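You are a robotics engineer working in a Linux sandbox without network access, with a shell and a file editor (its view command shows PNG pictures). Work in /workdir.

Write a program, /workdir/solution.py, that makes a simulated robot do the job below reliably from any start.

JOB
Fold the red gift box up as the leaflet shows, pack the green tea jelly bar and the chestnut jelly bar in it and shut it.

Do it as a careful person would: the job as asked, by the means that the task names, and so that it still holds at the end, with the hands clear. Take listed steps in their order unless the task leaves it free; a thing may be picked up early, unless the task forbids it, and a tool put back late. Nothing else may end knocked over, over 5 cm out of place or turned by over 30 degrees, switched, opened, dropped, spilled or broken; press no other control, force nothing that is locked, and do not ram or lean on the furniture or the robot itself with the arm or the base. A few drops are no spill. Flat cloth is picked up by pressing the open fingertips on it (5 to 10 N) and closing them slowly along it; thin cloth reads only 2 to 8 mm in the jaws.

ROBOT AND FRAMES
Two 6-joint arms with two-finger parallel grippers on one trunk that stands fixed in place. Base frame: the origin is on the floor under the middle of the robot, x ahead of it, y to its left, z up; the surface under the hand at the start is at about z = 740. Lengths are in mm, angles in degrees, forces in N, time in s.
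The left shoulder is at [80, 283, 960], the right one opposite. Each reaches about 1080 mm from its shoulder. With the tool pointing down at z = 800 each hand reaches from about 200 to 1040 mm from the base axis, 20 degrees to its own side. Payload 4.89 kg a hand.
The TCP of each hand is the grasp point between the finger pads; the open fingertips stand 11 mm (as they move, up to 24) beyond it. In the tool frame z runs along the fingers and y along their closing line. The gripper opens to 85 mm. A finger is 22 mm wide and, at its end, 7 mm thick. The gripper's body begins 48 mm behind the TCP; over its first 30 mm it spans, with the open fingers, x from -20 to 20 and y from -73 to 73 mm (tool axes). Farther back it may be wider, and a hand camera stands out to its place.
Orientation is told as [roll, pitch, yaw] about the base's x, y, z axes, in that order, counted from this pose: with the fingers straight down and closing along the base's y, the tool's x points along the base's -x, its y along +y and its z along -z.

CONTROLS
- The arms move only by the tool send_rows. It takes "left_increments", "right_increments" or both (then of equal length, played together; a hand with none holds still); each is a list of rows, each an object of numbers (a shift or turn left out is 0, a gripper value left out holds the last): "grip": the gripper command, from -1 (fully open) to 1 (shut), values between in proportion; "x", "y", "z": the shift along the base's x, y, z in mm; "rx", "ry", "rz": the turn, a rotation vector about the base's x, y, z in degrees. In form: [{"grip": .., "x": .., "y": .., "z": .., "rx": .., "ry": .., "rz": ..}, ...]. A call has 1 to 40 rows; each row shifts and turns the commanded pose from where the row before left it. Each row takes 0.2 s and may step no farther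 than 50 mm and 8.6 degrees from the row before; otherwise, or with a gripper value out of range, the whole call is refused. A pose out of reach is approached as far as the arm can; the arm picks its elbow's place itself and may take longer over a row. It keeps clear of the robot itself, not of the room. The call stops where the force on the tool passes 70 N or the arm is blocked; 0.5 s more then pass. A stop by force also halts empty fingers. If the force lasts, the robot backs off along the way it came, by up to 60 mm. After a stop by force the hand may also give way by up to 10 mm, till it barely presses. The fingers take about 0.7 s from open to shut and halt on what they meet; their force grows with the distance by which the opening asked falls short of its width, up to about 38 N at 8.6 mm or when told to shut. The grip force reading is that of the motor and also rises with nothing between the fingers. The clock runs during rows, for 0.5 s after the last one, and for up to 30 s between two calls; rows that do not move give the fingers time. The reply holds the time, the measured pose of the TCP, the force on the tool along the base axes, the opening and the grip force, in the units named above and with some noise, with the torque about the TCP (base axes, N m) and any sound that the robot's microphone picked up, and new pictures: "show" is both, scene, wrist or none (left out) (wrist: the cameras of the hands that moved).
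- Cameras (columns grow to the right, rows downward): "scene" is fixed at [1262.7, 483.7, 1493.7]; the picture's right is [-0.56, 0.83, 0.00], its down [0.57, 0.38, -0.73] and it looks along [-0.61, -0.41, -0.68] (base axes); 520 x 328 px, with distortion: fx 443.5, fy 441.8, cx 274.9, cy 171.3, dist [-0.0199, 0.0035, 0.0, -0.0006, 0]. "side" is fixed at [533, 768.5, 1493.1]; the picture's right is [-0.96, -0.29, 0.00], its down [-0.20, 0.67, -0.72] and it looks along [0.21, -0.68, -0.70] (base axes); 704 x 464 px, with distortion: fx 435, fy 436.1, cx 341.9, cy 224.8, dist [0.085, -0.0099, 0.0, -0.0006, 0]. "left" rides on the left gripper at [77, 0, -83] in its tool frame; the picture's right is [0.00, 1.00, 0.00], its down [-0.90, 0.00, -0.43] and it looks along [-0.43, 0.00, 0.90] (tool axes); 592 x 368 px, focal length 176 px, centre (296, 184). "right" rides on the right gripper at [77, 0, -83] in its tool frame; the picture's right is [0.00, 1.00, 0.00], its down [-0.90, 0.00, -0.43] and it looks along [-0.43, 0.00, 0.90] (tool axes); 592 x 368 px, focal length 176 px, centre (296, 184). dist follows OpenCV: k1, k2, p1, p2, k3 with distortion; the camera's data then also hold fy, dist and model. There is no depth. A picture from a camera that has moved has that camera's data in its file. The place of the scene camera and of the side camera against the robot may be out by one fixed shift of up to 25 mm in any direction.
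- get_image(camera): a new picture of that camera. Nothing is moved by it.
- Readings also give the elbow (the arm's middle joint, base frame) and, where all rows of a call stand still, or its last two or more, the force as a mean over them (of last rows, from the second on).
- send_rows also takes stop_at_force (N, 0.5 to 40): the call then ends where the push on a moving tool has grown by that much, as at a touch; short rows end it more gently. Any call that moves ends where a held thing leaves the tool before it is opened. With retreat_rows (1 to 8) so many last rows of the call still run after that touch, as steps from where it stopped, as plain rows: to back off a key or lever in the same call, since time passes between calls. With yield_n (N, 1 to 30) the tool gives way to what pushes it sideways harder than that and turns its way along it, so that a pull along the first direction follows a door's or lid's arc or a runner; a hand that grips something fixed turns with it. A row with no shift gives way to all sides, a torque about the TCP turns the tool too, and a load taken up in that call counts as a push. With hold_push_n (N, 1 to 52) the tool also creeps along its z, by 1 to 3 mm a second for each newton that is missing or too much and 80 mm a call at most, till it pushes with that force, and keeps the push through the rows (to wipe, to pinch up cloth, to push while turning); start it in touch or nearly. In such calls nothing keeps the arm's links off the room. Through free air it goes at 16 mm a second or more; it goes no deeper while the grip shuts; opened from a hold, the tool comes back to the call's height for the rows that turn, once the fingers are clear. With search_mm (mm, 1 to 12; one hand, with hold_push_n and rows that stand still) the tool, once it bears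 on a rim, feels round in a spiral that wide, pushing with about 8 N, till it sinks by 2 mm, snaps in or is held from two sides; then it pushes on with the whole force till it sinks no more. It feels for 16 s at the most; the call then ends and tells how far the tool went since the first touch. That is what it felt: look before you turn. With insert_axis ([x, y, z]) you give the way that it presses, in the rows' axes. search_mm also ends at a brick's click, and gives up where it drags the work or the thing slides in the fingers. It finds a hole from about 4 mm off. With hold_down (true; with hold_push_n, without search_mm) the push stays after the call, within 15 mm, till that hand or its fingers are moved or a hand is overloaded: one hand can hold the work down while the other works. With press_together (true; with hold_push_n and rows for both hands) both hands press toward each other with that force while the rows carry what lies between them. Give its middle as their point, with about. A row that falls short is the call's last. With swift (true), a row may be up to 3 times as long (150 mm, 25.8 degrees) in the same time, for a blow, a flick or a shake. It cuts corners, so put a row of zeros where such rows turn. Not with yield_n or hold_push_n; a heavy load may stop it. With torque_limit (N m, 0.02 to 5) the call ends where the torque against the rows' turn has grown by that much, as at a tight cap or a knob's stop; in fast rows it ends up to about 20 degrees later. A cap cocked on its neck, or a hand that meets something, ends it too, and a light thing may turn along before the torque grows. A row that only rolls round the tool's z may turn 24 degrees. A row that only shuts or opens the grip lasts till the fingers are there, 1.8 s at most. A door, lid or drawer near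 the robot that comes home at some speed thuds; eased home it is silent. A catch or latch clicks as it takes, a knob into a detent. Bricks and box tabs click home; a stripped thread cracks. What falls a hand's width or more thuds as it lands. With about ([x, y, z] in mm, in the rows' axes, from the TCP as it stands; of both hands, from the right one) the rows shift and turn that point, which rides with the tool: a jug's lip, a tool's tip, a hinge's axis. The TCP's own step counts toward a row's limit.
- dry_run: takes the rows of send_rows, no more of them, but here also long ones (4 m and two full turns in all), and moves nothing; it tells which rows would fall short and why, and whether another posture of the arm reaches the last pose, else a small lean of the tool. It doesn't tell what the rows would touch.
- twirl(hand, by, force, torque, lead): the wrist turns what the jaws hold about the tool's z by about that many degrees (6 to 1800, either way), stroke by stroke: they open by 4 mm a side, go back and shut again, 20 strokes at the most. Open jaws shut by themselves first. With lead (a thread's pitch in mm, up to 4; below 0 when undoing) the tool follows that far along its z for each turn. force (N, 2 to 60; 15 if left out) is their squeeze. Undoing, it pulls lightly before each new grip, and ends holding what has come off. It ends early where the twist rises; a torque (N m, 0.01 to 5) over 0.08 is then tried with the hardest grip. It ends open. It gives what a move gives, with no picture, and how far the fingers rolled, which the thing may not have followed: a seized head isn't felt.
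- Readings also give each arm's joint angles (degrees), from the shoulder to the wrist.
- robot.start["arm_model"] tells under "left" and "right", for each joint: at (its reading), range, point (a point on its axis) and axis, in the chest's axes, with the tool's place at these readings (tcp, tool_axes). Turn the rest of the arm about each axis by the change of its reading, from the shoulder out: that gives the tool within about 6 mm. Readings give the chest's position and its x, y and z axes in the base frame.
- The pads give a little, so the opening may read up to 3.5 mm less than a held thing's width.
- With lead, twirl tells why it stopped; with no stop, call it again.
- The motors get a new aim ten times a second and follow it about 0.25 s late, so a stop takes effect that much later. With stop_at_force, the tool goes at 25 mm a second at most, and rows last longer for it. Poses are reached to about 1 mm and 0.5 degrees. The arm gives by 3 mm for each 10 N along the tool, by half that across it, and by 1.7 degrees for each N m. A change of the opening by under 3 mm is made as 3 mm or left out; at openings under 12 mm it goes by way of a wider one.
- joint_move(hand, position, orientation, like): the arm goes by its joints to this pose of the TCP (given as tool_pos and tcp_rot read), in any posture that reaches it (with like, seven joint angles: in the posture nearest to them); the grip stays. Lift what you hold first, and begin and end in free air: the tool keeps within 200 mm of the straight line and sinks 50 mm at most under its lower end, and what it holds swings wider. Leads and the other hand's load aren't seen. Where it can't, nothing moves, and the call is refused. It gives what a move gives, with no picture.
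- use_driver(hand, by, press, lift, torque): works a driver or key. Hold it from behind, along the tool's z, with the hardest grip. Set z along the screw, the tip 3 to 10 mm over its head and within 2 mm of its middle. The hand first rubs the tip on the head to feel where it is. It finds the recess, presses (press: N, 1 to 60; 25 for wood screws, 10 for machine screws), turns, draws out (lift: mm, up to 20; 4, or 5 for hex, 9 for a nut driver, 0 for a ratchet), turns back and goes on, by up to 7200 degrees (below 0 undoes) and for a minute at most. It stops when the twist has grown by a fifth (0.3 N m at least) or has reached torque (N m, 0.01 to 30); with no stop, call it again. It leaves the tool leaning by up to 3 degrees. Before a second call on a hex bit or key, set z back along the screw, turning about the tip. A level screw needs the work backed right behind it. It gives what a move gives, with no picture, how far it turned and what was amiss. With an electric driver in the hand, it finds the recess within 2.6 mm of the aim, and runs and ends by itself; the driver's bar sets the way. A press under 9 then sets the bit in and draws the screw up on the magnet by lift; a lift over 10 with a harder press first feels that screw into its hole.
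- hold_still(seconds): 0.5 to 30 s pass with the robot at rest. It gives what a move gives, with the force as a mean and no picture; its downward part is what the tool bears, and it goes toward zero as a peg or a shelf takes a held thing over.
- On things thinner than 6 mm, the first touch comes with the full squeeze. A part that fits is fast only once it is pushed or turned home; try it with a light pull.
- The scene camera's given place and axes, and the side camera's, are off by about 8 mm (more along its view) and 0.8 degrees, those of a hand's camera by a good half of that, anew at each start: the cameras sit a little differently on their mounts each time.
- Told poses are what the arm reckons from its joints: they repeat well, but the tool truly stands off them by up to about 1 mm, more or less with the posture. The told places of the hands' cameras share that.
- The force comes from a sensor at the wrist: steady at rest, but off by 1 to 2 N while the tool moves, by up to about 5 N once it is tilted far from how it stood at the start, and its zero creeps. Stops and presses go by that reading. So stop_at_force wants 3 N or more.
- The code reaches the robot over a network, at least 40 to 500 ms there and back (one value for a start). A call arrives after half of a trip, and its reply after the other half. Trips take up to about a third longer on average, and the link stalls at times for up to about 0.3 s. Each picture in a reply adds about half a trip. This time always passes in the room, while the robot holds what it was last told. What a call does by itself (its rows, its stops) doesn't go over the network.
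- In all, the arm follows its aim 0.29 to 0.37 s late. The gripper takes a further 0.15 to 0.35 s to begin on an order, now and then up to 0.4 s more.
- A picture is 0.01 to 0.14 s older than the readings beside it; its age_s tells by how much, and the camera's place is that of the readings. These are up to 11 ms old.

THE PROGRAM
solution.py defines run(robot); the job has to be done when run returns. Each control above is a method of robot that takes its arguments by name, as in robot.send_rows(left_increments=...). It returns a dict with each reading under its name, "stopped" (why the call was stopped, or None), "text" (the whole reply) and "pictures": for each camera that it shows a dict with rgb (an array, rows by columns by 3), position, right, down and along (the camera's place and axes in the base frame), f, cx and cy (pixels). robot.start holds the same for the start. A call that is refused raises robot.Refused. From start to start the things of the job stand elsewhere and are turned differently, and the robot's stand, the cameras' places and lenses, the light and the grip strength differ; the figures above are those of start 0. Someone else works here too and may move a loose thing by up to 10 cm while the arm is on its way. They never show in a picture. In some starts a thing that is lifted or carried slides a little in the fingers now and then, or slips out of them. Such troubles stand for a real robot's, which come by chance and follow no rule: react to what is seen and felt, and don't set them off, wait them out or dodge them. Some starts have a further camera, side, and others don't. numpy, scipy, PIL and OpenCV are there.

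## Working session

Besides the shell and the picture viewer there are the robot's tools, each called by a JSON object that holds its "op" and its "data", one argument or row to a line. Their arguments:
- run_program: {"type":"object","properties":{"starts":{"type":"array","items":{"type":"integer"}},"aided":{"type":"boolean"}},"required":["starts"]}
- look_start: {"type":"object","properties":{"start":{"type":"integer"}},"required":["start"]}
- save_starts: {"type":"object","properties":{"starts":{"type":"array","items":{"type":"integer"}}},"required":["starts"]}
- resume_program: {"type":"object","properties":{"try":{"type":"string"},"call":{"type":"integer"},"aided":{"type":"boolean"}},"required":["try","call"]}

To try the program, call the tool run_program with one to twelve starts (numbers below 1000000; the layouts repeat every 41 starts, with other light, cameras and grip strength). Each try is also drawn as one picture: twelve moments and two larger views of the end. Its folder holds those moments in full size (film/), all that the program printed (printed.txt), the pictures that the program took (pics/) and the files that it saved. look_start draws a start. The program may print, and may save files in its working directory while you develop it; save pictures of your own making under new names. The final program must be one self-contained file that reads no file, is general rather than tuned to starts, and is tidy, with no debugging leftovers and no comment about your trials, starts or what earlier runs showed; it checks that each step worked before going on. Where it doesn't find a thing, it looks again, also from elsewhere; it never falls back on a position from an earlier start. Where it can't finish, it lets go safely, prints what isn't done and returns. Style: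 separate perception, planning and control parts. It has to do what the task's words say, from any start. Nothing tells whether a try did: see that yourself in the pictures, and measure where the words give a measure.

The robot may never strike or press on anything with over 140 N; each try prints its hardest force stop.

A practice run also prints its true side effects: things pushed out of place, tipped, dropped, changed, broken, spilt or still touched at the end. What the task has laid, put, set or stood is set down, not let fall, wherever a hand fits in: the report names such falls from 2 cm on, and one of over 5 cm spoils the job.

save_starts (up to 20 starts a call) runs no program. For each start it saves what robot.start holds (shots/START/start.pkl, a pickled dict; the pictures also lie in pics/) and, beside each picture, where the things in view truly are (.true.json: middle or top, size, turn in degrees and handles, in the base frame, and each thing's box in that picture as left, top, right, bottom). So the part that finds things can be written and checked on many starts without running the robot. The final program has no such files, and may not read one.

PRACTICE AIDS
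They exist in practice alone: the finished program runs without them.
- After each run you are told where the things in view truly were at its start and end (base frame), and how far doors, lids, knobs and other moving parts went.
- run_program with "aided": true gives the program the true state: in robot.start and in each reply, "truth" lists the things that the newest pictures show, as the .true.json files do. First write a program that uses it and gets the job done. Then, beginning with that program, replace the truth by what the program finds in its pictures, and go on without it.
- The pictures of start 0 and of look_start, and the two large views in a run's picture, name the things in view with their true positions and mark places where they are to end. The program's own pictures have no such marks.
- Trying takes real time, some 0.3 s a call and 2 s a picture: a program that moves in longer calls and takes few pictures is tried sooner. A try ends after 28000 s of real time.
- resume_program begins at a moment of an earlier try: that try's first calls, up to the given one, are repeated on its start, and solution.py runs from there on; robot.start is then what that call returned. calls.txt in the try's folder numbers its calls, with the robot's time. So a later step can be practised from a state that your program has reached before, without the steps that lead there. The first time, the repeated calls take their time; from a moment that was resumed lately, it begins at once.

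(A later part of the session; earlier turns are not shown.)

{"op": "run_program", "data": {
  "starts": [1010,1011,1012,1013,1014,1015,1016,1017,1018,1019],
  "aided": true
}}

```text
start 1010: the program ran to its end; ended at 543 s after 285 calls; force stops 0; side effects: none; picture: runs/070_start1010/film.png
truly, at the start (base frame, mm): red gift box middle [664.0, 10.0, 741.0], turned -165.0 degrees; green tea jelly bar middle [809.0, 260.0, 751.0], turned -60.0 degrees; red gift box inside top [664.0, 8.0, 742.0], turned -165.0 degrees; chestnut jelly bar middle [850.0, -279.0, 751.0], turned -167.0 degrees; red gift box lid flap middle [730.0, -242.0, 741.0], turned to -0.0 degrees (shut 90.0, open 0.0); red gift box right lid wing middle [607.0, -193.0, 741.0], turned to 0.0 degrees (shut 90.0, open 0.0); red gift box lid middle [709.0, -162.0, 741.0], turned to 0.0 degrees (shut 90.0, open 0.0); red gift box inner wall middle [626.0, 152.0, 741.0], turned to -0.0 degrees (shut 90.0, open 0.0); red gift box wall top middle [634.0, 125.0, 741.0], turned to -0.0 degrees (shut 90.0, open 0.0); red gift box left lid wing middle [814.0, -138.0, 741.0], turned to 0.0 degrees (shut 90.0, open 0.0); green plug middle [780.0, -586.0, 747.0], turned -90.0 degrees; red gift box front wall middle [641.0, 97.0, 741.0], turned to -0.0 degrees (shut 90.0, open 0.0); red gift box left front ear middle [754.0, 128.0, 741.0], turned to -0.0 degrees (shut 90.0, open 0.0); red gift box right back ear middle [574.0, -107.0, 741.0], turned to 0.0 degrees (shut 90.0, open 0.0); red gift box back wall middle [687.0, -78.0, 741.0], turned to -0.0 degrees (shut 90.0, open 0.0); red gift box right front ear middle [528.0, 68.0, 741.0], turned to -0.0 degrees (shut 90.0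, open 0.0)
truly, at the end (base frame, mm): red gift box middle [563.0, -1.0, 741.0], turned -95.0 degrees; green tea jelly bar middle [567.0, 33.0, 753.0], turned -95.0 degrees; red gift box inside top [564.0, -1.0, 742.0], turned -95.0 degrees; chestnut jelly bar middle [561.0, -36.0, 753.0], turned 85.0 degrees; red gift box left lid wing middle [574.0, 86.0, 772.0], turned to 88.0 degrees (shut 90.0, open 0.0); red gift box right lid wing middle [558.0, -89.0, 772.0], turned to 88.0 degrees (shut 90.0, open 0.0); red gift box left side middle [571.0, 90.0, 767.0], turned to 89.3 degrees (shut 90.0, open 0.0); red gift box right side middle [555.0, -92.0, 767.0], turned to 89.3 degrees (shut 90.0, open 0.0); red gift box right back ear middle [619.0, -70.0, 767.0], turned to 89.6 degrees (shut 90.0, open 0.0); red gift box left back ear middle [631.0, 56.0, 767.0], turned to 89.6 degrees (shut 90.0, open 0.0); red gift box lid middle [569.0, -2.0, 792.0], turned to 93.0 degrees (shut 90.0, open 0.0); red gift box left front ear middle [507.0, 66.0, 767.0], turned to 89.6 degrees (shut 90.0, open 0.0); red gift box right front ear middle [495.0, -57.0, 767.0], turned to 89.6 degrees (shut 90.0, open 0.0); red gift box wall top middle [501.0, 4.0, 793.0], turned to 88.7 degrees (shut 90.0, open 0.0); red gift box back wall middle [628.0, -7.0, 767.0], turned to 87.7 degrees (shut 90.0, open 0.0); red gift box lid flap middle [507.0, 4.0, 769.0], turned to 86.8 degrees (shut 90.0, open 0.0)
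truly, parts that move: red gift box lid flap turns from 90 (shut) to 0 (open) degrees: -0 at the start, -0 to 108.1 on the way, 86.8 at the end; red gift box right lid wing turns from 90 (shut) to 0 (open) degrees: 0 at the start, 0 to 90.1 on the way, 88 at the end; red gift box lid turns from 90 (shut) to 0 (open) degrees: 0 at the start, -1.1 to 93 on the way, 93 at the end; red gift box inner wall turns from 90 (shut) to 0 (open) degrees: -0 at the start, -0 to 126.3 on the way, 90.5 at the end; red gift box wall top turns from 90 (shut) to 0 (open) degrees: -0 at the start, -0 to 89.4 on the way, 88.7 at the end; red gift box left lid wing turns from 90 (shut) to 0 (open) degrees: 0 at the start, 0 to 88 on the way, 88 at the end; red gift box front wall turns from 90 (shut) to 0 (open) degrees: -0 at the start, -0.1 to 90.5 on the way, 89.5 at the end; red gift box left front ear turns from 90 (shut) to 0 (open) degrees: -0 at the start, -32.5 to 140.2 on the way, 89.6 at the end

start 1011: the program ran to its end; ended at 736 s after 342 calls; force stops 0; side effects: none; picture: runs/070_start1011/film.png
truly, at the start (base frame, mm): red gift box middle [787.0, -135.0, 741.0], turned 92.0 degrees; green tea jelly bar middle [666.0, 162.0, 751.0], turned -159.0 degrees; red gift box inside top [786.0, -135.0, 742.0], turned 92.0 degrees; chestnut jelly bar middle [983.0, -407.0, 751.0], turned 154.0 degrees; red gift box left back ear middle [702.0, -255.0, 741.0], turned to 0.0 degrees (shut 90.0, open 0.0); red gift box left lid wing middle [610.0, -250.0, 741.0], turned to 0.0 degrees (shut 90.0, open 0.0); red gift box right back ear middle [692.0, -22.0, 741.0], turned to 0.0 degrees (shut 90.0, open 0.0); red gift box right side middle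 [782.0, -18.0, 741.0], turned to -0.0 degrees (shut 90.0, open 0.0); red gift box left side middle [792.0, -252.0, 741.0], turned to -0.0 degrees (shut 90.0, open 0.0); red gift box right lid wing middle [602.0, -35.0, 741.0], turned to 0.0 degrees (shut 90.0, open 0.0); red gift box right front ear middle [874.0, -15.0, 741.0], turned to -0.0 degrees (shut 90.0, open 0.0); red gift box left front ear middle [883.0, -248.0, 741.0], turned to -0.0 degrees (shut 90.0, open 0.0); red gift box back wall middle [696.0, -139.0, 741.0], turned to -0.0 degrees (shut 90.0, open 0.0); red gift box lid middle [609.0, -142.0, 741.0], turned to 0.0 degrees (shut 90.0, open 0.0); red gift box lid flap middle [527.0, -146.0, 741.0], turned to -0.0 degrees (shut 90.0, open 0.0)
truly, at the end (base frame, mm): red gift box middle [564.0, -1.0, 741.0], turned -95.0 degrees; green tea jelly bar middle [568.0, 33.0, 753.0], turned -95.0 degrees; red gift box inside top [565.0, -2.0, 742.0], turned -95.0 degrees; chestnut jelly bar middle [563.0, -37.0, 753.0], turned 85.0 degrees; red gift box right back ear middle [620.0, -70.0, 767.0], turned to 90.7 degrees (shut 90.0, open 0.0); red gift box left back ear middle [631.0, 57.0, 767.0], turned to 89.6 degrees (shut 90.0, open 0.0); red gift box left lid wing middle [572.0, 86.0, 773.0], turned to 88.0 degrees (shut 90.0, open 0.0); red gift box left side middle [571.0, 90.0, 767.0], turned to 89.2 degrees (shut 90.0, open 0.0); red gift box right lid wing middle [558.0, -90.0, 773.0], turned to 88.0 degrees (shut 90.0, open 0.0); red gift box right side middle [556.0, -93.0, 767.0], turned to 89.2 degrees (shut 90.0, open 0.0); red gift box back wall middle [628.0, -7.0, 767.0], turned to 88.8 degrees (shut 90.0, open 0.0)
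truly, parts that move: red gift box left back ear turns from 90 (shut) to 0 (open) degrees: 0 at the start, -23.9 to 90.1 on the way, 89.6 at the end; red gift box left lid wing turns from 90 (shut) to 0 (open) degrees: 0 at the start, 0 to 88 on the way, 88 at the end; red gift box right back ear turns from 90 (shut) to 0 (open) degrees: 0 at the start, -23 to 169.7 on the way, 90.7 at the end; red gift box right side turns from 90 (shut) to 0 (open) degrees: -0 at the start, -0 to 91.5 on the way, 89.2 at the end; red gift box left side turns from 90 (shut) to 0 (open) degrees: -0 at the start, -0 to 89.4 on the way, 89.2 at the end; red gift box right lid wing turns from 90 (shut) to 0 (open) degrees: 0 at the start, 0 to 90 on the way, 88 at the end; red gift box right front ear turns from 90 (shut) to 0 (open) degrees: -0 at the start, -23 to 140.3 on the way, 89.6 at the end; red gift box left front ear turns from 90 (shut) to 0 (open) degrees: -0 at the start, -23.9 to 140.1 on the way, 89.6 at the end
Backing off: the arm met something: stopped in row 5 (left hand): the held thing left the tool; the commanded pose is now the measured one
Backing off: the arm met something: stopped in row 7 (left hand): the held thing left the tool; the commanded pose is now the measured one

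start 1012: the program ran to its end; ended at 609 s after 291 calls; force stops 0; side effects: none; picture: runs/070_start1012/film.png
truly, at the start (base frame, mm): red gift box middle [723.0, -34.0, 741.0], turned -27.0 degrees; green tea jelly bar middle [669.0, 282.0, 751.0], turned -103.0 degrees; red gift box inside top [724.0, -33.0, 742.0], turned -27.0 degrees; chestnut jelly bar middle [890.0, -278.0, 751.0], turned -5.0 degrees; red gift box left back ear middle [661.0, 100.0, 741.0], turned to 0.0 degrees (shut 90.0, open 0.0); red gift box left lid wing middle [711.0, 176.0, 741.0], turned to 0.0 degrees (shut 90.0, open 0.0); red gift box left side middle [619.0, 20.0, 741.0], turned to -0.0 degrees (shut 90.0, open 0.0); red gift box inner wall middle [656.0, -165.0, 741.0], turned to -0.0 degrees (shut 90.0, open 0.0); red gift box left front ear middle [578.0, -62.0, 741.0], turned to -0.0 degrees (shut 90.0, open 0.0); red gift box wall top middle [669.0, -140.0, 741.0], turned to -0.0 degrees (shut 90.0, open 0.0); red gift box back wall middle [765.0, 47.0, 741.0], turned to -0.0 degrees (shut 90.0, open 0.0); red gift box lid middle [805.0, 124.0, 741.0], turned to 0.0 degrees (shut 90.0, open 0.0); red gift box front wall middle [682.0, -115.0, 741.0], turned to -0.0 degrees (shut 90.0, open 0.0); red gift box lid flap middle [843.0, 198.0, 741.0], turned to -0.0 degrees (shut 90.0, open 0.0); red gift box right front ear middle [785.0, -169.0, 741.0], turned to -0.0 degrees (shut 90.0, open 0.0)
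truly, at the end (base frame, mm): red gift box middle [564.0, -1.0, 741.0], turned -88.0 degrees; green tea jelly bar middle [562.0, 33.0, 753.0], turned -88.0 degrees; red gift box inside top [565.0, -1.0, 742.0], turned -88.0 degrees; chestnut jelly bar middle [568.0, -37.0, 753.0], turned -88.0 degrees; red gift box left back ear middle [624.0, 65.0, 767.0], turned to 89.6 degrees (shut 90.0, open 0.0); red gift box right back ear middle [629.0, -62.0, 767.0], turned to 89.6 degrees (shut 90.0, open 0.0); red gift box right lid wing middle [570.0, -89.0, 773.0], turned to 88.0 degrees (shut 90.0, open 0.0); red gift box left lid wing middle [563.0, 87.0, 773.0], turned to 88.0 degrees (shut 90.0, open 0.0); red gift box right side middle [568.0, -92.0, 767.0], turned to 89.3 degrees (shut 90.0, open 0.0); red gift box left side middle [560.0, 90.0, 767.0], turned to 89.3 degrees (shut 90.0, open 0.0); red gift box lid middle [570.0, -1.0, 793.0], turned to 92.6 degrees (shut 90.0, open 0.0); red gift box back wall middle [630.0, 2.0, 767.0], turned to 87.7 degrees (shut 90.0, open 0.0)
truly, parts that move: red gift box left back ear turns from 90 (shut) to 0 (open) degrees: 0 at the start, -33 to 90.1 on the way, 89.6 at the end; red gift box left lid wing turns from 90 (shut) to 0 (open) degrees: 0 at the start, 0 to 88 on the way, 88 at the end; red gift box left side turns from 90 (shut) to 0 (open) degrees: -0 at the start, -0 to 89.3 on the way, 89.3 at the end; red gift box inner wall turns from 90 (shut) to 0 (open) degrees: -0 at the start, -0 to 123.8 on the way, 93.4 at the end; red gift box left front ear turns from 90 (shut) to 0 (open) degrees: -0 at the start, -32.1 to 138.7 on the way, 89.6 at the end; red gift box wall top turns from 90 (shut) to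 0 (open) degrees: -0 at the start, -0 to 87.4 on the way, 85.7 at the end; red gift box back wall turns from 90 (shut) to 0 (open) degrees: -0 at the start, -0.2 to 90.5 on the way, 87.7 at the end; red gift box lid turns from 90 (shut) to 0 (open) degrees: 0 at the start, -1.5 to 92.6 on the way, 92.6 at the end
Backing off: the arm met something: stopped in row 4 (left hand): the held thing left the tool; the commanded pose is now the measured one

start 1013: the program ran to its end; ended at 598 s after 308 calls; force stops 0; side effects: none; picture: runs/070_start1013/film.png
truly, at the start (base frame, mm): red gift box middle [605.0, -62.0, 741.0], turned -99.0 degrees; green tea jelly bar middle [733.0, 216.0, 751.0], turned 154.0 degrees; red gift box inside top [606.0, -63.0, 742.0], turned -99.0 degrees; chestnut jelly bar middle [668.0, -427.0, 751.0], turned -31.0 degrees; red gift box left front ear middle [532.0, 67.0, 741.0], turned to -0.0 degrees (shut 90.0, open 0.0); red gift box left side middle [623.0, 53.0, 741.0], turned to -0.0 degrees (shut 90.0, open 0.0); red gift box left back ear middle [712.0, 39.0, 741.0], turned to 0.0 degrees (shut 90.0, open 0.0); red gift box front wall middle [515.0, -49.0, 741.0], turned to -0.0 degrees (shut 90.0, open 0.0); red gift box wall top middle [487.0, -44.0, 741.0], turned to -0.0 degrees (shut 90.0, open 0.0); red gift box right side middle [587.0, -178.0, 741.0], turned to -0.0 degrees (shut 90.0, open 0.0); red gift box inner wall middle [460.0, -40.0, 741.0], turned to -0.0 degrees (shut 90.0, open 0.0); red gift box right front ear middle [497.0, -164.0, 741.0], turned to -0.0 degrees (shut 90.0, open 0.0); red gift box right back ear middle [676.0, -191.0, 741.0], turned to 0.0 degrees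 (shut 90.0, open 0.0); red gift box left lid wing middle [800.0, 16.0, 741.0], turned to 0.0 degrees (shut 90.0, open 0.0); red gift box back wall middle [695.0, -76.0, 741.0], turned to -0.0 degrees (shut 90.0, open 0.0); red gift box right lid wing middle [768.0, -196.0, 741.0], turned to 0.0 degrees (shut 90.0, open 0.0)
truly, at the end (base frame, mm): red gift box middle [565.0, 0.0, 741.0], turned -93.0 degrees; green tea jelly bar middle [568.0, 34.0, 753.0], turned -92.0 degrees; red gift box inside top [566.0, 0.0, 742.0], turned -93.0 degrees; chestnut jelly bar middle [566.0, -36.0, 753.0], turned -93.0 degrees; red gift box left lid wing middle [572.0, 88.0, 772.0], turned to 88.0 degrees (shut 90.0, open 0.0); red gift box right lid wing middle [563.0, -89.0, 772.0], turned to 88.0 degrees (shut 90.0, open 0.0); red gift box right back ear middle [624.0, -67.0, 767.0], turned to 90.0 degrees (shut 90.0, open 0.0); red gift box left side middle [569.0, 91.0, 767.0], turned to 89.3 degrees (shut 90.0, open 0.0); red gift box left back ear middle [630.0, 60.0, 767.0], turned to 90.0 degrees (shut 90.0, open 0.0); red gift box right side middle [560.0, -92.0, 767.0], turned to 89.3 degrees (shut 90.0, open 0.0); red gift box lid middle [570.0, -1.0, 792.0], turned to 93.1 degrees (shut 90.0, open 0.0); red gift box back wall middle [630.0, -4.0, 767.0], turned to 88.0 degrees (shut 90.0, open 0.0); red gift box left front ear middle [506.0, 65.0, 767.0], turned to 89.6 degrees (shut 90.0, open 0.0); red gift box right front ear middle [500.0, -59.0, 767.0], turned to 89.6 degrees (shut 90.0, open 0.0); red gift box wall top middle [502.0, 3.0, 793.0], turned to 88.7 degrees (shut 90.0, open 0.0)
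truly, parts that move: red gift box left front ear turns from 90 (shut) to 0 (open) degrees: -0 at the start, -32.5 to 140.1 on the way, 89.6 at the end; red gift box left side turns from 90 (shut) to 0 (open) degrees: -0 at the start, -0 to 89.7 on the way, 89.3 at the end; red gift box left back ear turns from 90 (shut) to 0 (open) degrees: 0 at the start, -34.5 to 90.1 on the way, 90 at the end; red gift box front wall turns from 90 (shut) to 0 (open) degrees: -0 at the start, -0.1 to 90.5 on the way, 89.5 at the end; red gift box wall top turns from 90 (shut) to 0 (open) degrees: -0 at the start, -0 to 90.1 on the way, 88.7 at the end; red gift box right side turns from 90 (shut) to 0 (open) degrees: -0 at the start, -0 to 89.3 on the way, 89.3 at the end; red gift box inner wall turns from 90 (shut) to 0 (open) degrees: -0 at the start, -0 to 125 on the way, 90.5 at the end; red gift box right front ear turns from 90 (shut) to 0 (open) degrees: -0 at the start, -32.5 to 138.7 on the way, 89.6 at the end
Backing off: the green tea jelly bar is not where it was

start 1014: the program ran to its end; ended at 631 s after 334 calls; force stops 0; side effects: none; picture: runs/070_start1014/film.png
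truly, at the start (base frame, mm): red gift box middle [746.0, 4.0, 741.0], turned 47.0 degrees; green tea jelly bar middle [758.0, 301.0, 751.0], turned 62.0 degrees; red gift box inside top [745.0, 5.0, 742.0], turned 47.0 degrees; chestnut jelly bar middle [713.0, -286.0, 751.0], turned 172.0 degrees; red gift box lid flap middle [554.0, 180.0, 741.0], turned to -0.0 degrees (shut 90.0, open 0.0); red gift box right lid wing middle [685.0, 205.0, 741.0], turned to 0.0 degrees (shut 90.0, open 0.0); red gift box lid middle [615.0, 124.0, 741.0], turned to 0.0 degrees (shut 90.0, open 0.0); red gift box left lid wing middle [540.0, 47.0, 741.0], turned to 0.0 degrees (shut 90.0, open 0.0); red gift box right back ear middle [758.0, 151.0, 741.0], turned to 0.0 degrees (shut 90.0, open 0.0); red gift box back wall middle [679.0, 65.0, 741.0], turned to -0.0 degrees (shut 90.0, open 0.0); red gift box left side middle [667.0, -82.0, 741.0], turned to -0.0 degrees (shut 90.0, open 0.0); red gift box left front ear middle [734.0, -144.0, 741.0], turned to -0.0 degrees (shut 90.0, open 0.0); red gift box left back ear middle [601.0, -21.0, 741.0], turned to 0.0 degrees (shut 90.0, open 0.0); red gift box right side middle [825.0, 90.0, 741.0], turned to -0.0 degrees (shut 90.0, open 0.0); red gift box front wall middle [813.0, -57.0, 741.0], turned to -0.0 degrees (shut 90.0, open 0.0); red gift box wall top middle [834.0, -77.0, 741.0], turned to -0.0 degrees (shut 90.0, open 0.0)
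truly, at the end (base frame, mm): red gift box middle [564.0, -1.0, 741.0], turned -93.0 degrees; green tea jelly bar middle [569.0, 35.0, 753.0], turned 87.0 degrees; red gift box inside top [566.0, -1.0, 742.0], turned -93.0 degrees; chestnut jelly bar middle [566.0, -36.0, 753.0], turned 87.0 degrees; red gift box left lid wing middle [571.0, 87.0, 773.0], turned to 88.0 degrees (shut 90.0, open 0.0); red gift box right lid wing middle [562.0, -89.0, 773.0], turned to 88.0 degrees (shut 90.0, open 0.0); red gift box right back ear middle [623.0, -68.0, 767.0], turned to 89.5 degrees (shut 90.0, open 0.0); red gift box left side middle [569.0, 90.0, 767.0], turned to 89.2 degrees (shut 90.0, open 0.0); red gift box left back ear middle [630.0, 59.0, 767.0], turned to 89.5 degrees (shut 90.0, open 0.0); red gift box right side middle [559.0, -92.0, 767.0], turned to 89.2 degrees (shut 90.0, open 0.0); red gift box lid middle [570.0, -2.0, 793.0], turned to 92.2 degrees (shut 90.0, open 0.0); red gift box back wall middle [630.0, -5.0, 767.0], turned to 87.7 degrees (shut 90.0, open 0.0); red gift box left front ear middle [505.0, 64.0, 767.0], turned to 89.6 degrees (shut 90.0, open 0.0); red gift box right front ear middle [499.0, -60.0, 767.0], turned to 89.6 degrees (shut 90.0, open 0.0); red gift box wall top middle [502.0, 2.0, 793.0], turned to 86.9 degrees (shut 90.0, open 0.0)
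truly, parts that move: red gift box lid flap turns from 90 (shut) to 0 (open) degrees: -0 at the start, -0 to 107.3 on the way, 87.6 at the end; red gift box right lid wing turns from 90 (shut) to 0 (open) degrees: 0 at the start, 0 to 90.3 on the way, 88 at the end; red gift box lid turns from 90 (shut) to 0 (open) degrees: 0 at the start, -1.4 to 92.2 on the way, 92.2 at the end; red gift box left lid wing turns from 90 (shut) to 0 (open) degrees: 0 at the start, 0 to 88 on the way, 88 at the end; red gift box right back ear turns from 90 (shut) to 0 (open) degrees: 0 at the start, -35.5 to 90.1 on the way, 89.5 at the end; red gift box back wall turns from 90 (shut) to 0 (open) degrees: -0 at the start, -0.2 to 90.5 on the way, 87.7 at the end; red gift box left side turns from 90 (shut) to 0 (open) degrees: -0 at the start, -0 to 89.2 on the way, 89.2 at the end; red gift box left front ear turns from 90 (shut) to 0 (open) degrees: -0 at the start, -32.5 to 139.5 on the way, 89.6 at the end

start 1015: the program ran to its end; ended at 644 s after 337 calls; force stops 0; side effects: none; picture: runs/070_start1015/film.png
truly, at the start (base frame, mm): red gift box middle [682.0, 48.0, 741.0], turned 47.0 degrees; green tea jelly bar middle [771.0, 240.0, 751.0], turned 146.0 degrees; red gift box inside top [681.0, 49.0, 742.0], turned 47.0 degrees; chestnut jelly bar middle [747.0, -274.0, 751.0], turned 178.0 degrees; red gift box right lid wing middle [623.0, 250.0, 741.0], turned to 0.0 degrees (shut 90.0, open 0.0); red gift box right back ear middle [696.0, 195.0, 741.0], turned to 0.0 degrees (shut 90.0, open 0.0); red gift box lid flap middle [491.0, 226.0, 741.0], turned to -0.0 degrees (shut 90.0, open 0.0); red gift box lid middle [552.0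, 169.0, 741.0], turned to 0.0 degrees (shut 90.0, open 0.0); red gift box left front ear middle [669.0, -100.0, 741.0], turned to -0.0 degrees (shut 90.0, open 0.0); red gift box back wall middle [616.0, 110.0, 741.0], turned to -0.0 degrees (shut 90.0, open 0.0); red gift box right side middle [762.0, 134.0, 741.0], turned to -0.0 degrees (shut 90.0, open 0.0); red gift box left lid wing middle [476.0, 93.0, 741.0], turned to 0.0 degrees (shut 90.0, open 0.0); red gift box left side middle [602.0, -37.0, 741.0], turned to -0.0 degrees (shut 90.0, open 0.0); red gift box inner wall middle [789.0, -52.0, 741.0], turned to -0.0 degrees (shut 90.0, open 0.0); red gift box wall top middle [769.0, -33.0, 741.0], turned to -0.0 degrees (shut 90.0, open 0.0); green plug middle [780.0, -636.0, 747.0], turned -90.0 degrees
truly, at the end (base frame, mm): red gift box middle [565.0, 0.0, 741.0], turned -93.0 degrees; green tea jelly bar middle [567.0, 34.0, 753.0], turned -93.0 degrees; red gift box inside top [566.0, 0.0, 742.0], turned -93.0 degrees; chestnut jelly bar middle [568.0, -36.0, 753.0], turned 87.0 degrees; red gift box left lid wing middle [571.0, 88.0, 773.0], turned to 87.9 degrees (shut 90.0, open 0.0); red gift box right lid wing middle [563.0, -88.0, 773.0], turned to 87.9 degrees (shut 90.0, open 0.0); red gift box left side middle [569.0, 91.0, 767.0], turned to 89.2 degrees (shut 90.0, open 0.0); red gift box right side middle [560.0, -91.0, 767.0], turned to 89.2 degrees (shut 90.0, open 0.0); red gift box right back ear middle [624.0, -66.0, 767.0], turned to 89.7 degrees (shut 90.0, open 0.0); red gift box left back ear middle [630.0, 61.0, 767.0], turned to 89.7 degrees (shut 90.0, open 0.0); red gift box lid middle [570.0, 0.0, 793.0], turned to 91.9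 degrees (shut 90.0, open 0.0); red gift box left front ear middle [506.0, 65.0, 767.0], turned to 89.6 degrees (shut 90.0, open 0.0); red gift box right front ear middle [500.0, -59.0, 767.0], turned to 89.6 degrees (shut 90.0, open 0.0); red gift box wall top middle [502.0, 3.0, 793.0], turned to 85.8 degrees (shut 90.0, open 0.0); red gift box back wall middle [630.0, -3.0, 767.0], turned to 87.8 degrees (shut 90.0, open 0.0); red gift box lid flap middle [509.0, 3.0, 771.0], turned to 87.9 degrees (shut 90.0, open 0.0)
truly, parts that move: red gift box right lid wing turns from 90 (shut) to 0 (open) degrees: 0 at the start, 0 to 89.5 on the way, 87.9 at the end; red gift box right back ear turns from 90 (shut) to 0 (open) degrees: 0 at the start, -35 to 90.1 on the way, 89.7 at the end; red gift box lid flap turns from 90 (shut) to 0 (open) degrees: -0 at the start, -0 to 108.1 on the way, 87.9 at the end; red gift box lid turns from 90 (shut) to 0 (open) degrees: 0 at the start, -1.3 to 91.9 on the way, 91.9 at the end; red gift box left front ear turns from 90 (shut) to 0 (open) degrees: -0 at the start, -33.1 to 139.7 on the way, 89.6 at the end; red gift box back wall turns from 90 (shut) to 0 (open) degrees: -0 at the start, -0.1 to 90.5 on the way, 87.8 at the end; red gift box right side turns from 90 (shut) to 0 (open) degrees: -0 at the start, -0 to 89.2 on the way, 89.2 at the end; red gift box left lid wing turns from 90 (shut) to 0 (open) degrees: 0 at the start, 0 to 87.9 on the way, 87.9 at the end

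start 1016: the program ran to its end; ended at 673 s after 320 calls; force stops 0; side effects: none; picture: runs/070_start1016/film.png
truly, at the start (base frame, mm): red gift box middle [761.0, -65.0, 741.0], turned 69.0 degrees; green tea jelly bar middle [937.0, 262.0, 751.0], turned 170.0 degrees; red gift box inside top [760.0, -65.0, 742.0], turned 69.0 degrees; chestnut jelly bar middle [771.0, -404.0, 751.0], turned 87.0 degrees; red gift box left back ear middle [635.0, -142.0, 741.0], turned to 0.0 degrees (shut 90.0, open 0.0); red gift box left side middle [719.0, -175.0, 741.0], turned to -0.0 degrees (shut 90.0, open 0.0); red gift box left lid wing middle [554.0, -101.0, 741.0], turned to 0.0 degrees (shut 90.0, open 0.0); red gift box left front ear middle [805.0, -207.0, 741.0], turned to -0.0 degrees (shut 90.0, open 0.0); red gift box right lid wing middle [630.0, 99.0, 741.0], turned to 0.0 degrees (shut 90.0, open 0.0); red gift box right back ear middle [719.0, 76.0, 741.0], turned to 0.0 degrees (shut 90.0, open 0.0); red gift box back wall middle [676.0, -33.0, 741.0], turned to -0.0 degrees (shut 90.0, open 0.0); red gift box lid middle [595.0, -2.0, 741.0], turned to 0.0 degrees (shut 90.0, open 0.0); red gift box right side middle [803.0, 44.0, 741.0], turned to -0.0 degrees (shut 90.0, open 0.0); red gift box front wall middle [846.0, -98.0, 741.0], turned to -0.0 degrees (shut 90.0, open 0.0); red gift box lid flap middle [518.0, 28.0, 741.0], turned to -0.0 degrees (shut 90.0, open 0.0); red gift box wall top middle [872.0, -108.0, 741.0], turned to -0.0 degrees (shut 90.0, open 0.0)
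truly, at the end (base frame, mm): red gift box middle [563.0, -2.0, 741.0], turned -92.0 degrees; green tea jelly bar middle [566.0, 36.0, 753.0], turned -91.0 degrees; red gift box inside top [565.0, -2.0, 742.0], turned -92.0 degrees; chestnut jelly bar middle [563.0, -37.0, 753.0], turned 88.0 degrees; red gift box right back ear middle [624.0, -68.0, 767.0], turned to 89.7 degrees (shut 90.0, open 0.0); red gift box left back ear middle [628.0, 59.0, 767.0], turned to 89.7 degrees (shut 90.0, open 0.0); red gift box left lid wing middle [569.0, 86.0, 773.0], turned to 88.0 degrees (shut 90.0, open 0.0); red gift box right lid wing middle [563.0, -90.0, 773.0], turned to 88.0 degrees (shut 90.0, open 0.0); red gift box left side middle [567.0, 89.0, 767.0], turned to 89.3 degrees (shut 90.0, open 0.0); red gift box right side middle [560.0, -93.0, 767.0], turned to 89.3 degrees (shut 90.0, open 0.0); red gift box lid middle [569.0, -2.0, 792.0], turned to 92.8 degrees (shut 90.0, open 0.0); red gift box back wall middle [629.0, -4.0, 767.0], turned to 87.8 degrees (shut 90.0, open 0.0)
truly, parts that move: red gift box left back ear turns from 90 (shut) to 0 (open) degrees: 0 at the start, -35.1 to 90.1 on the way, 89.7 at the end; red gift box left side turns from 90 (shut) to 0 (open) degrees: -0 at the start, -0 to 89.3 on the way, 89.3 at the end; red gift box left lid wing turns from 90 (shut) to 0 (open) degrees: 0 at the start, 0 to 88 on the way, 88 at the end; red gift box left front ear turns from 90 (shut) to 0 (open) degrees: -0 at the start, -32.7 to 140.3 on the way, 89.6 at the end; red gift box right lid wing turns from 90 (shut) to 0 (open) degrees: 0 at the start, 0 to 89.8 on the way, 88 at the end; red gift box right back ear turns from 90 (shut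) to 0 (open) degrees: 0 at the start, -34.9 to 90.1 on the way, 89.7 at the end; red gift box back wall turns from 90 (shut) to 0 (open) degrees: -0 at the start, -0.1 to 90.5 on the way, 87.8 at the end; red gift box lid turns from 90 (shut) to 0 (open) degrees: 0 at the start, -1.5 to 92.8 on the way, 92.8 at the end

start 1017: the program ran to its end; ended at 620 s after 298 calls; force stops 0; side effects: none; picture: runs/070_start1017/film.png
truly, at the start (base frame, mm): red gift box middle [739.0, 4.0, 741.0], turned -80.0 degrees; green tea jelly bar middle [848.0, 332.0, 751.0], turned 82.0 degrees; red gift box inside top [740.0, 4.0, 742.0], turned -80.0 degrees; chestnut jelly bar middle [858.0, -227.0, 751.0], turned 82.0 degrees; red gift box right front ear middle [668.0, -126.0, 741.0], turned to -0.0 degrees (shut 90.0, open 0.0); red gift box right side middle [758.0, -112.0, 741.0], turned to -0.0 degrees (shut 90.0, open 0.0); red gift box left front ear middle [629.0, 104.0, 741.0], turned to -0.0 degrees (shut 90.0, open 0.0); red gift box inner wall middle [594.0, -20.0, 741.0], turned to -0.0 degrees (shut 90.0, open 0.0); red gift box wall top middle [621.0, -16.0, 741.0], turned to -0.0 degrees (shut 90.0, open 0.0); red gift box left side middle [719.0, 119.0, 741.0], turned to -0.0 degrees (shut 90.0, open 0.0); red gift box front wall middle [649.0, -11.0, 741.0], turned to -0.0 degrees (shut 90.0, open 0.0); red gift box right back ear middle [847.0, -96.0, 741.0], turned to 0.0 degrees (shut 90.0, open 0.0); red gift box left back ear middle [808.0, 134.0, 741.0], turned to 0.0 degrees (shut 90.0, open 0.0)
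truly, at the end (base frame, mm): red gift box middle [563.0, 0.0, 741.0], turned -93.0 degrees; green tea jelly bar middle [567.0, 34.0, 753.0], turned 87.0 degrees; red gift box inside top [565.0, 0.0, 742.0], turned -93.0 degrees; chestnut jelly bar middle [563.0, -35.0, 753.0], turned 87.0 degrees; red gift box right back ear middle [623.0, -67.0, 767.0], turned to 89.5 degrees (shut 90.0, open 0.0); red gift box left back ear middle [629.0, 60.0, 767.0], turned to 89.5 degrees (shut 90.0, open 0.0); red gift box left lid wing middle [570.0, 88.0, 773.0], turned to 88.0 degrees (shut 90.0, open 0.0); red gift box right lid wing middle [562.0, -89.0, 773.0], turned to 88.0 degrees (shut 90.0, open 0.0); red gift box left side middle [568.0, 91.0, 767.0], turned to 89.2 degrees (shut 90.0, open 0.0); red gift box right side middle [559.0, -92.0, 767.0], turned to 89.2 degrees (shut 90.0, open 0.0); red gift box lid middle [569.0, -1.0, 793.0], turned to 92.2 degrees (shut 90.0, open 0.0); red gift box back wall middle [629.0, -3.0, 767.0], turned to 87.7 degrees (shut 90.0, open 0.0)
truly, parts that move: red gift box right front ear turns from 90 (shut) to 0 (open) degrees: -0 at the start, -26.8 to 140.3 on the way, 89.6 at the end; red gift box right side turns from 90 (shut) to 0 (open) degrees: -0 at the start, -0 to 89.4 on the way, 89.2 at the end; red gift box left front ear turns from 90 (shut) to 0 (open) degrees: -0 at the start, -29.7 to 140 on the way, 89.6 at the end; red gift box inner wall turns from 90 (shut) to 0 (open) degrees: -0 at the start, -0 to 123.1 on the way, 93.1 at the end; red gift box wall top turns from 90 (shut) to 0 (open) degrees: -0 at the start, -0 to 87.2 on the way, 86.1 at the end; red gift box left side turns from 90 (shut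) to 0 (open) degrees: -0 at the start, -0 to 90.6 on the way, 89.2 at the end; red gift box front wall turns from 90 (shut) to 0 (open) degrees: -0 at the start, -0.1 to 90.5 on the way, 89.5 at the end; red gift box right back ear turns from 90 (shut) to 0 (open) degrees: 0 at the start, -26.7 to 90.1 on the way, 89.5 at the end

start 1018: the program ran to its end; ended at 540 s after 286 calls; force stops 0; side effects: none; picture: runs/070_start1018/film.png
truly, at the start (base frame, mm): red gift box middle [768.0, 172.0, 741.0], turned -125.0 degrees; green tea jelly bar middle [861.0, 371.0, 751.0], turned 119.0 degrees; red gift box inside top [769.0, 171.0, 742.0], turned -125.0 degrees; chestnut jelly bar middle [855.0, -308.0, 751.0], turned 139.0 degrees; red gift box left front ear middle [761.0, 320.0, 741.0], turned to -0.0 degrees (shut 90.0, open 0.0); red gift box inner wall middle [648.0, 257.0, 741.0], turned to -0.0 degrees (shut 90.0, open 0.0); red gift box wall top middle [671.0, 241.0, 741.0], turned to -0.0 degrees (shut 90.0, open 0.0); red gift box front wall middle [694.0, 224.0, 741.0], turned to -0.0 degrees (shut 90.0, open 0.0); red gift box left side middle [836.0, 268.0, 741.0], turned to -0.0 degrees (shut 90.0, open 0.0); red gift box right side middle [701.0, 76.0, 741.0], turned to -0.0 degrees (shut 90.0, open 0.0); red gift box right front ear middle [626.0, 129.0, 741.0], turned to -0.0 degrees (shut 90.0, open 0.0); red gift box right back ear middle [775.0, 25.0, 741.0], turned to 0.0 degrees (shut 90.0, open 0.0); red gift box left back ear middle [909.0, 216.0, 741.0], turned to 0.0 degrees (shut 90.0, open 0.0); red gift box right lid wing middle [855.0, -20.0, 741.0], turned to 0.0 degrees (shut 90.0, open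 0.0); red gift box back wall middle [843.0, 120.0, 741.0], turned to -0.0 degrees (shut 90.0, open 0.0)
truly, at the end (base frame, mm): red gift box middle [563.0, -1.0, 741.0], turned -92.0 degrees; green tea jelly bar middle [565.0, 35.0, 753.0], turned 88.0 degrees; red gift box inside top [564.0, -1.0, 742.0], turned -92.0 degrees; chestnut jelly bar middle [563.0, -35.0, 753.0], turned 88.0 degrees; red gift box right back ear middle [623.0, -67.0, 767.0], turned to 89.7 degrees (shut 90.0, open 0.0); red gift box left back ear middle [627.0, 60.0, 767.0], turned to 89.7 degrees (shut 90.0, open 0.0); red gift box left lid wing middle [568.0, 87.0, 772.0], turned to 88.0 degrees (shut 90.0, open 0.0); red gift box right lid wing middle [562.0, -90.0, 772.0], turned to 88.0 degrees (shut 90.0, open 0.0); red gift box left side middle [566.0, 90.0, 767.0], turned to 89.3 degrees (shut 90.0, open 0.0); red gift box right side middle [559.0, -93.0, 767.0], turned to 89.3 degrees (shut 90.0, open 0.0); red gift box back wall middle [628.0, -4.0, 767.0], turned to 87.8 degrees (shut 90.0, open 0.0)
truly, parts that move: red gift box left front ear turns from 90 (shut) to 0 (open) degrees: -0 at the start, -32.5 to 140.8 on the way, 89.6 at the end; red gift box inner wall turns from 90 (shut) to 0 (open) degrees: -0 at the start, -0 to 124.6 on the way, 92.4 at the end; red gift box wall top turns from 90 (shut) to 0 (open) degrees: -0 at the start, -0 to 88 on the way, 86.7 at the end; red gift box front wall turns from 90 (shut) to 0 (open) degrees: -0 at the start, -0 to 90.5 on the way, 89.5 at the end; red gift box left side turns from 90 (shut) to 0 (open) degrees: -0 at the start, -0 to 89.3 on the way, 89.3 at the end; red gift box right side turns from 90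 (shut) to 0 (open) degrees: -0 at the start, -0 to 89.7 on the way, 89.3 at the end; red gift box right front ear turns from 90 (shut) to 0 (open) degrees: -0 at the start, -31.1 to 140 on the way, 89.6 at the end; red gift box right back ear turns from 90 (shut) to 0 (open) degrees: 0 at the start, -31.3 to 90.1 on the way, 89.7 at the end

start 1019: the program ran to its end; ended at 647 s after 320 calls; force stops 0; side effects: none; picture: runs/070_start1019/film.png
truly, at the start (base frame, mm): red gift box middle [788.0, -79.0, 741.0], turned 165.0 degrees; green tea jelly bar middle [681.0, 324.0, 751.0], turned 137.0 degrees; red gift box inside top [788.0, -80.0, 742.0], turned 165.0 degrees; chestnut jelly bar middle [727.0, -337.0, 753.0], turned 178.0 degrees; red gift box right lid wing middle [639.0, -226.0, 741.0], turned to 0.0 degrees (shut 90.0, open 0.0); red gift box right back ear middle [653.0, -136.0, 741.0], turned to 0.0 degrees (shut 90.0, open 0.0); red gift box lid flap middle [722.0, -330.0, 741.0], turned to -0.0 degrees (shut 90.0, open 0.0); red gift box lid middle [743.0, -250.0, 741.0], turned to -0.0 degrees (shut 90.0, open 0.0); red gift box back wall middle [765.0, -166.0, 741.0], turned to -0.0 degrees (shut 90.0, open 0.0); red gift box right side middle [675.0, -49.0, 741.0], turned to -0.0 degrees (shut 90.0, open 0.0); red gift box left lid wing middle [846.0, -281.0, 741.0], turned to 0.0 degrees (shut 90.0, open 0.0); red gift box right front ear middle [699.0, 40.0, 741.0], turned to -0.0 degrees (shut 90.0, open 0.0); red gift box left back ear middle [878.0, -195.0, 741.0], turned to 0.0 degrees (shut 90.0, open 0.0)
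truly, at the end (base frame, mm): red gift box middle [564.0, -1.0, 741.0], turned -94.0 degrees; green tea jelly bar middle [567.0, 36.0, 753.0], turned 87.0 degrees; red gift box inside top [565.0, -1.0, 742.0], turned -94.0 degrees; chestnut jelly bar middle [561.0, -36.0, 753.0], turned 86.0 degrees; red gift box left back ear middle [631.0, 58.0, 767.0], turned to 89.5 degrees (shut 90.0, open 0.0); red gift box left lid wing middle [572.0, 86.0, 773.0], turned to 88.0 degrees (shut 90.0, open 0.0); red gift box right lid wing middle [560.0, -90.0, 773.0], turned to 88.0 degrees (shut 90.0, open 0.0); red gift box left side middle [570.0, 90.0, 767.0], turned to 89.3 degrees (shut 90.0, open 0.0); red gift box right side middle [557.0, -92.0, 767.0], turned to 89.3 degrees (shut 90.0, open 0.0); red gift box lid middle [569.0, -2.0, 793.0], turned to 92.4 degrees (shut 90.0, open 0.0); red gift box back wall middle [629.0, -6.0, 767.0], turned to 87.8 degrees (shut 90.0, open 0.0)
truly, parts that move: red gift box right lid wing turns from 90 (shut) to 0 (open) degrees: 0 at the start, 0 to 89.9 on the way, 88 at the end; red gift box right back ear turns from 90 (shut) to 0 (open) degrees: 0 at the start, -31.8 to 90.1 on the way, 89.5 at the end; red gift box lid flap turns from 90 (shut) to 0 (open) degrees: -0 at the start, -0.1 to 107 on the way, 87.4 at the end; red gift box lid turns from 90 (shut) to 0 (open) degrees: -0 at the start, -1.5 to 92.4 on the way, 92.4 at the end; red gift box back wall turns from 90 (shut) to 0 (open) degrees: -0 at the start, -0.1 to 90.5 on the way, 87.8 at the end; red gift box right side turns from 90 (shut) to 0 (open) degrees: -0 at the start, -0 to 89.8 on the way, 89.3 at the end; red gift box left lid wing turns from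 90 (shut) to 0 (open) degrees: 0 at the start, 0 to 88 on the way, 88 at the end; red gift box right front ear turns from 90 (shut) to 0 (open) degrees: -0 at the start, -31.6 to 140.7 on the way, 89.6 at the end
```

```bash
cd /workdir; for r in runs/070_start*; do echo "${r#runs/} $(grep click $r/log.txt | cut -c1-110 | sed 's/g0.0.*(r/(r/') | n=$(sed -n '/^== 6/,/^== 7/p' $r/log.txt | grep -c ' t=') | $(sed -n '/^== 13/,$p' $r/log.txt | grep look | tail -3 | head -1 | cut -c1-110) shut-calls $(sed -n '/^== 13/,$p' $r/log.txt | grep -c ' t=')"; done; for r in runs/070_start*; do grep -E '^  look' $r/log.txt | grep -v "WT=-\|WT=[0-9]/" | awk -v r=${r#runs/} '/none/{n++} {if(match($0,/a=[0-9.]+/)){a=substr($0,RSTART+2,RLENGTH-2)+0; if(a<0.75)l++}} END{print r,"none",n+0,"low",l+0}'; done | tr '\n' ';'
```

```text
070_start1010 139 t=282.3 (l F[0.6, -2.9, 15.9]) r[3] [528.1, -39.0, 780.0] F[-0.2, 1.0, 0.4] g8.0/0.0 heard: click, click | n=29 |   look282 [562.7  -1.5] -95.4 a=0.99 err[-0.3 -0.5] -0.4 BW=88/88 LID=91/93 FL=88/87 shut-calls 15
070_start1011 177 t=392.4 l[2] [640.6, 58.5, 815.5] F[-2.9, 0.3, 19.0] (r F[-0.2, -0.4, -0.4]) heard: click, click | n=33 |   look339 [563.5  -1.2] -94.6 a=0.95 err[-0.5 -0.2] 0.4 BW=88/89 LID=91/92 FL=88/88 shut-calls 15
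070_start1012 144 t=318.9 l[2] [589.2, 54.9, 815.1] F[-0.3, 1.1, 20.8] (r F[1.3, -0.3, 0.3]) heard: click, click | n=33 |   look288 [563.5  -1.6] -87.6 a=0.97 err[-0.5 -0.6] 0.4 BW=87/88 LID=91/93 FL=88/87 shut-calls 15
070_start1013 147 t=304.1 l[2] [546.0, 58.7, 815.0] F[1.4, 1.6, 18.5] (r F[-0.7, -0.1, -0.1]) heard: click, click | n=31 |   look305 [564.2  -1.1] -92.8 a=0.99 err[-0.8 -1.1] 0.2 BW=87/88 LID=91/93 FL=88/87 shut-calls 15
070_start1014 180 t=355.1 (l F[-1.9, -0.7, 16.5]) r[3] [538.8, -40.5, 782.1] F[2.0, -1.1, -1.2] g6.8/1.3 heard: click, click | n=30 |   look331 [564.   -1.1] -93.1 a=0.98 err[ 0.  -0.1] -0.1 BW=87/88 LID=91/92 FL=88/88 shut-calls 15
070_start1015 189 t=373.2 l[2] [535.7, 59.4, 815.3] F[-1.9, 0.3, 22.1] (r F[-0.4, -0.6, -0.4]) heard: click, click | n=33 |   look334 [564.5  -1.2] -93.0 a=0.98 err[-0.5 -1.2] 0.0 BW=87/88 LID=91/92 FL=88/88 shut-calls 15
070_start1016 155 t=345.4 l[2] [596.1, 61.5, 815.3] F[-0.7, -1.3, 13.5] (r F[1.3, -0.4, 0.6]) heard: click, click | n=29 |   look317 [563.1  -1.8] -92.0 a=0.99 err[0.1 0.2] -0.0 BW=87/88 LID=91/93 FL=88/87 shut-calls 15
070_start1017 143 t=317.8 l[2] [596.7, 59.9, 816.0] F[-1.0, -0.7, 17.6] (r F[1.6, 0.1, 0.0]) heard: click, click | n=30 |   look295 [563.9  -0.4] -92.6 a=0.99 err[ 0.9 -0.4] 0.4 BW=88/88 LID=91/92 FL=88/88 shut-calls 15
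070_start1018 138 t=279.9 (l F[-1.4, -2.1, 18.0]) r[3] [638.5, -38.9, 781.6] F[-0.7, 1.3, 0.3] g6.8/0.9 heard: click, click | n=30 |   look283 [562.6  -0.9] -92.1 a=0.94 err[-0.4  0.1] -0.1 BW=88/88 LID=92/93 FL=88/87 shut-calls 15
070_start1019 172 t=361.9 (l F[-0.2, 1.0, 13.9]) r[3] [591.5, -39.7, 780.2] F[1.3, 1.1, -0.6] g7.2/0.7 heard: click, click | n=40 |   look317 [563.8  -1.8] -94.0 a=0.99 err[-0.2 -0.8] -0.0 BW=88/88 LID=91/92 FL=88/87 shut-calls 15
070_start1010 none 2 low 0;070_start1011 none 2 low 0;070_start1012 none 2 low 0;070_start1013 none 2 low 0;070_start1014 none 2 low 0;070_start1015 none 2 low 0;070_start1016 none 2 low 0;070_start1017 none 2 low 0;070_start1018 none 2 low 0;070_start1019 none 2 low 0;
```

```bash
cd /workdir; for s in 1019 1011; do sed -n '/^== 6/,/^== 7/p' runs/070_start$s/log.txt | grep -v get_image | sed -E 's/ g0.0\/[0-9.]+//; s/stopped in row ([0-9]+) \(([a-z]+) hand\): the held thing left the tool.*one/LEFT-TOOL \1/' | sed -n '/r\[39\]/,$p' | grep -v look | cut -c1-135 | head -n -3; echo; done
```

```text
151 t=322.9 (l F[1.1, 0.5, 22.8]) r[39] [601.6, -40.1, 825.5] F[0.3, 1.4, 1.5] g46.4/0.3 
152 t=324.3 (l F[1.1, 0.6, 22.9]) r[3] [602.6, -40.0, 814.9] F[0.9, 1.0, 2.0] g46.8/1.1 
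153 t=326.6 (l F[-0.3, -0.1, 25.4]) r[7] [604.2, -39.9, 795.0] F[0.1, 0.6, 1.9] g31.2/0.4 
154 t=330.6 l[16] [597.5, 103.4, 884.9] F[0.4, 0.1, 0.1] (r F[-0.2, 0.4, 2.1]) 
155 t=333.7 (l F[0.3, 0.0, -0.1]) r[11] [591.9, -39.9, 781.5] F[1.2, 0.5, 1.7] g14.0/21.9 
156 t=335.6 l[5] [596.5, 57.9, 826.3] F[1.2, 0.7, 0.1] (r F[0.7, 1.2, 2.0]) 
157 t=337.1 (l F[1.0, 0.7, 0.0]) r[3] [591.6, -39.8, 781.5] F[0.6, 1.3, 2.0] g14.0/21.1 
158 t=338.7 l[4] [596.0, 58.7, 816.0] F[-0.8, 0.8, 4.8] (r F[0.9, 0.9, 2.2]) 
159 t=340.0 l[2] [596.1, 58.8, 815.6] F[-2.5, 1.5, 10.5] (r F[1.1, 1.0, 1.9]) 
160 t=341.3 l[2] [596.2, 59.1, 815.3] F[-3.2, 1.6, 14.9] (r F[2.1, 1.0, 1.5]) 
161 t=342.7 (l F[-3.3, 1.6, 15.2]) r[3] [591.6, -39.8, 781.5] F[2.0, 0.9, 1.5] g14.0/21.3 
162 t=344.0 l[2] [596.2, 59.1, 815.2] F[-3.9, 1.8, 17.7] (r F[2.1, 1.3, 1.5]) 
163 t=345.2 l[2] [596.2, 59.1, 815.1] F[-5.1, 2.2, 22.8] (r F[2.6, 0.6, 1.0]) 
164 t=346.5 l[2] [596.3, 59.2, 815.0] F[-6.4, 2.4, 27.5] (r F[2.9, 1.0, 0.8]) 
165 t=348.6 l[6] [596.7, 59.5, 839.0] F[-0.8, 1.1, -0.4] (r F[0.6, 0.4, 1.9]) 
166 t=352.4 (l F[-1.0, 1.0, -0.5]) r[11] [591.6, -39.7, 780.1] F[0.3, 0.5, -0.6] g6.4/17.8 
167 t=354.1 l[4] [596.4, 59.1, 825.0] F[0.7, 0.8, 1.2] (r F[0.1, 0.5, -0.6]) 
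168 t=355.5 (l F[0.6, 0.6, 1.0]) r[3] [591.5, -39.7, 780.1] F[0.0, 0.7, -0.6] g6.4/17.9 
169 t=357.2 l[4] [597.1, 58.4, 817.2] F[-1.6, 1.4, 6.9] (r F[1.3, 1.0, -0.5]) 
170 t=358.5 l[2] [597.2, 58.4, 816.8] F[-1.6, 1.0, 12.3] (r F[1.5, 0.0, -0.5]) 
171 t=359.8 l[2] [597.3, 58.4, 816.2] F[-2.5, 1.5, 17.1] (r F[2.6, 0.4, -0.6]) 
172 t=361.9 (l F[-0.2, 1.0, 13.9]) r[3] [591.5, -39.7, 780.2] F[1.3, 1.1, -0.6] g7.2/0.7 heard: click, click
173 t=363.2 l[2] [597.9, 58.2, 815.1] F[-0.8, 1.7, 17.0] (r F[1.5, 0.8, -0.6]) 
174 t=364.9 l[4] [597.1, 123.4, 904.8] F[1.0, 0.8, -0.7] (r F[0.6, 0.7, -0.8]) 

164 t=366.4 (l F[-1.5, 1.0, 23.7]) r[39] [645.0, -40.6, 825.0] F[0.2, 0.0, 1.9] g46.1/0.2 
165 t=368.0 (l F[-1.2, 1.1, 23.6]) r[3] [647.3, -40.4, 820.0] F[1.5, -0.9, 10.4] g46.8/1.9 
166 t=370.4 (l F[0.2, -1.0, 23.8]) r[7] [649.3, -40.4, 812.8] F[-1.3, -4.1, 36.9] g35.6/11.9 
167 t=373.1 l[16] [683.6, 62.4, 867.5] F[-2.0, 0.2, -0.6] (r F[0.2, 0.3, -0.7]) LEFT-TOOL 10
168 t=375.5 l[7] [639.8, 104.4, 890.4] F[-1.7, -0.3, -0.6] (r F[0.0, 0.4, -0.3]) 
169 t=379.4 (l F[-1.6, -0.3, -0.7]) r[11] [634.3, -40.3, 781.4] F[0.2, -0.2, 2.3] g6.5/7.1 
170 t=381.3 l[5] [639.2, 58.4, 825.2] F[-1.7, -0.4, -0.1] (r F[0.7, 0.0, 2.5]) 
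171 t=382.9 (l F[-2.0, -0.2, -0.6]) r[3] [634.4, -40.3, 781.3] F[0.2, -0.6, 3.6] g6.5/7.1 
172 t=384.7 l[4] [639.2, 58.2, 818.2] F[-3.4, 1.1, 8.3] (r F[1.8, 0.2, 2.1]) 
173 t=386.0 l[2] [639.2, 58.3, 817.9] F[-4.7, 0.8, 14.2] (r F[2.0, 0.1, 1.9]) 
174 t=387.4 l[2] [639.6, 58.6, 817.5] F[-5.2, 1.0, 18.2] (r F[2.6, 0.1, 1.0]) 
175 t=389.7 (l F[-3.3, 0.4, 15.1]) r[3] [633.3, -40.3, 780.0] F[-0.9, -0.5, -0.1] g6.8/5.4 
176 t=391.0 l[2] [640.5, 58.5, 816.3] F[-2.4, 0.4, 16.2] (r F[-1.2, -0.4, -0.3]) 
177 t=392.4 l[2] [640.6, 58.5, 815.5] F[-2.9, 0.3, 19.0] (r F[-0.2, -0.4, -0.4]) heard: click, click
178 t=394.2 l[4] [639.7, 123.7, 904.8] F[-1.9, 0.0, -0.7] (r F[0.1, 0.1, -0.3]) 
```

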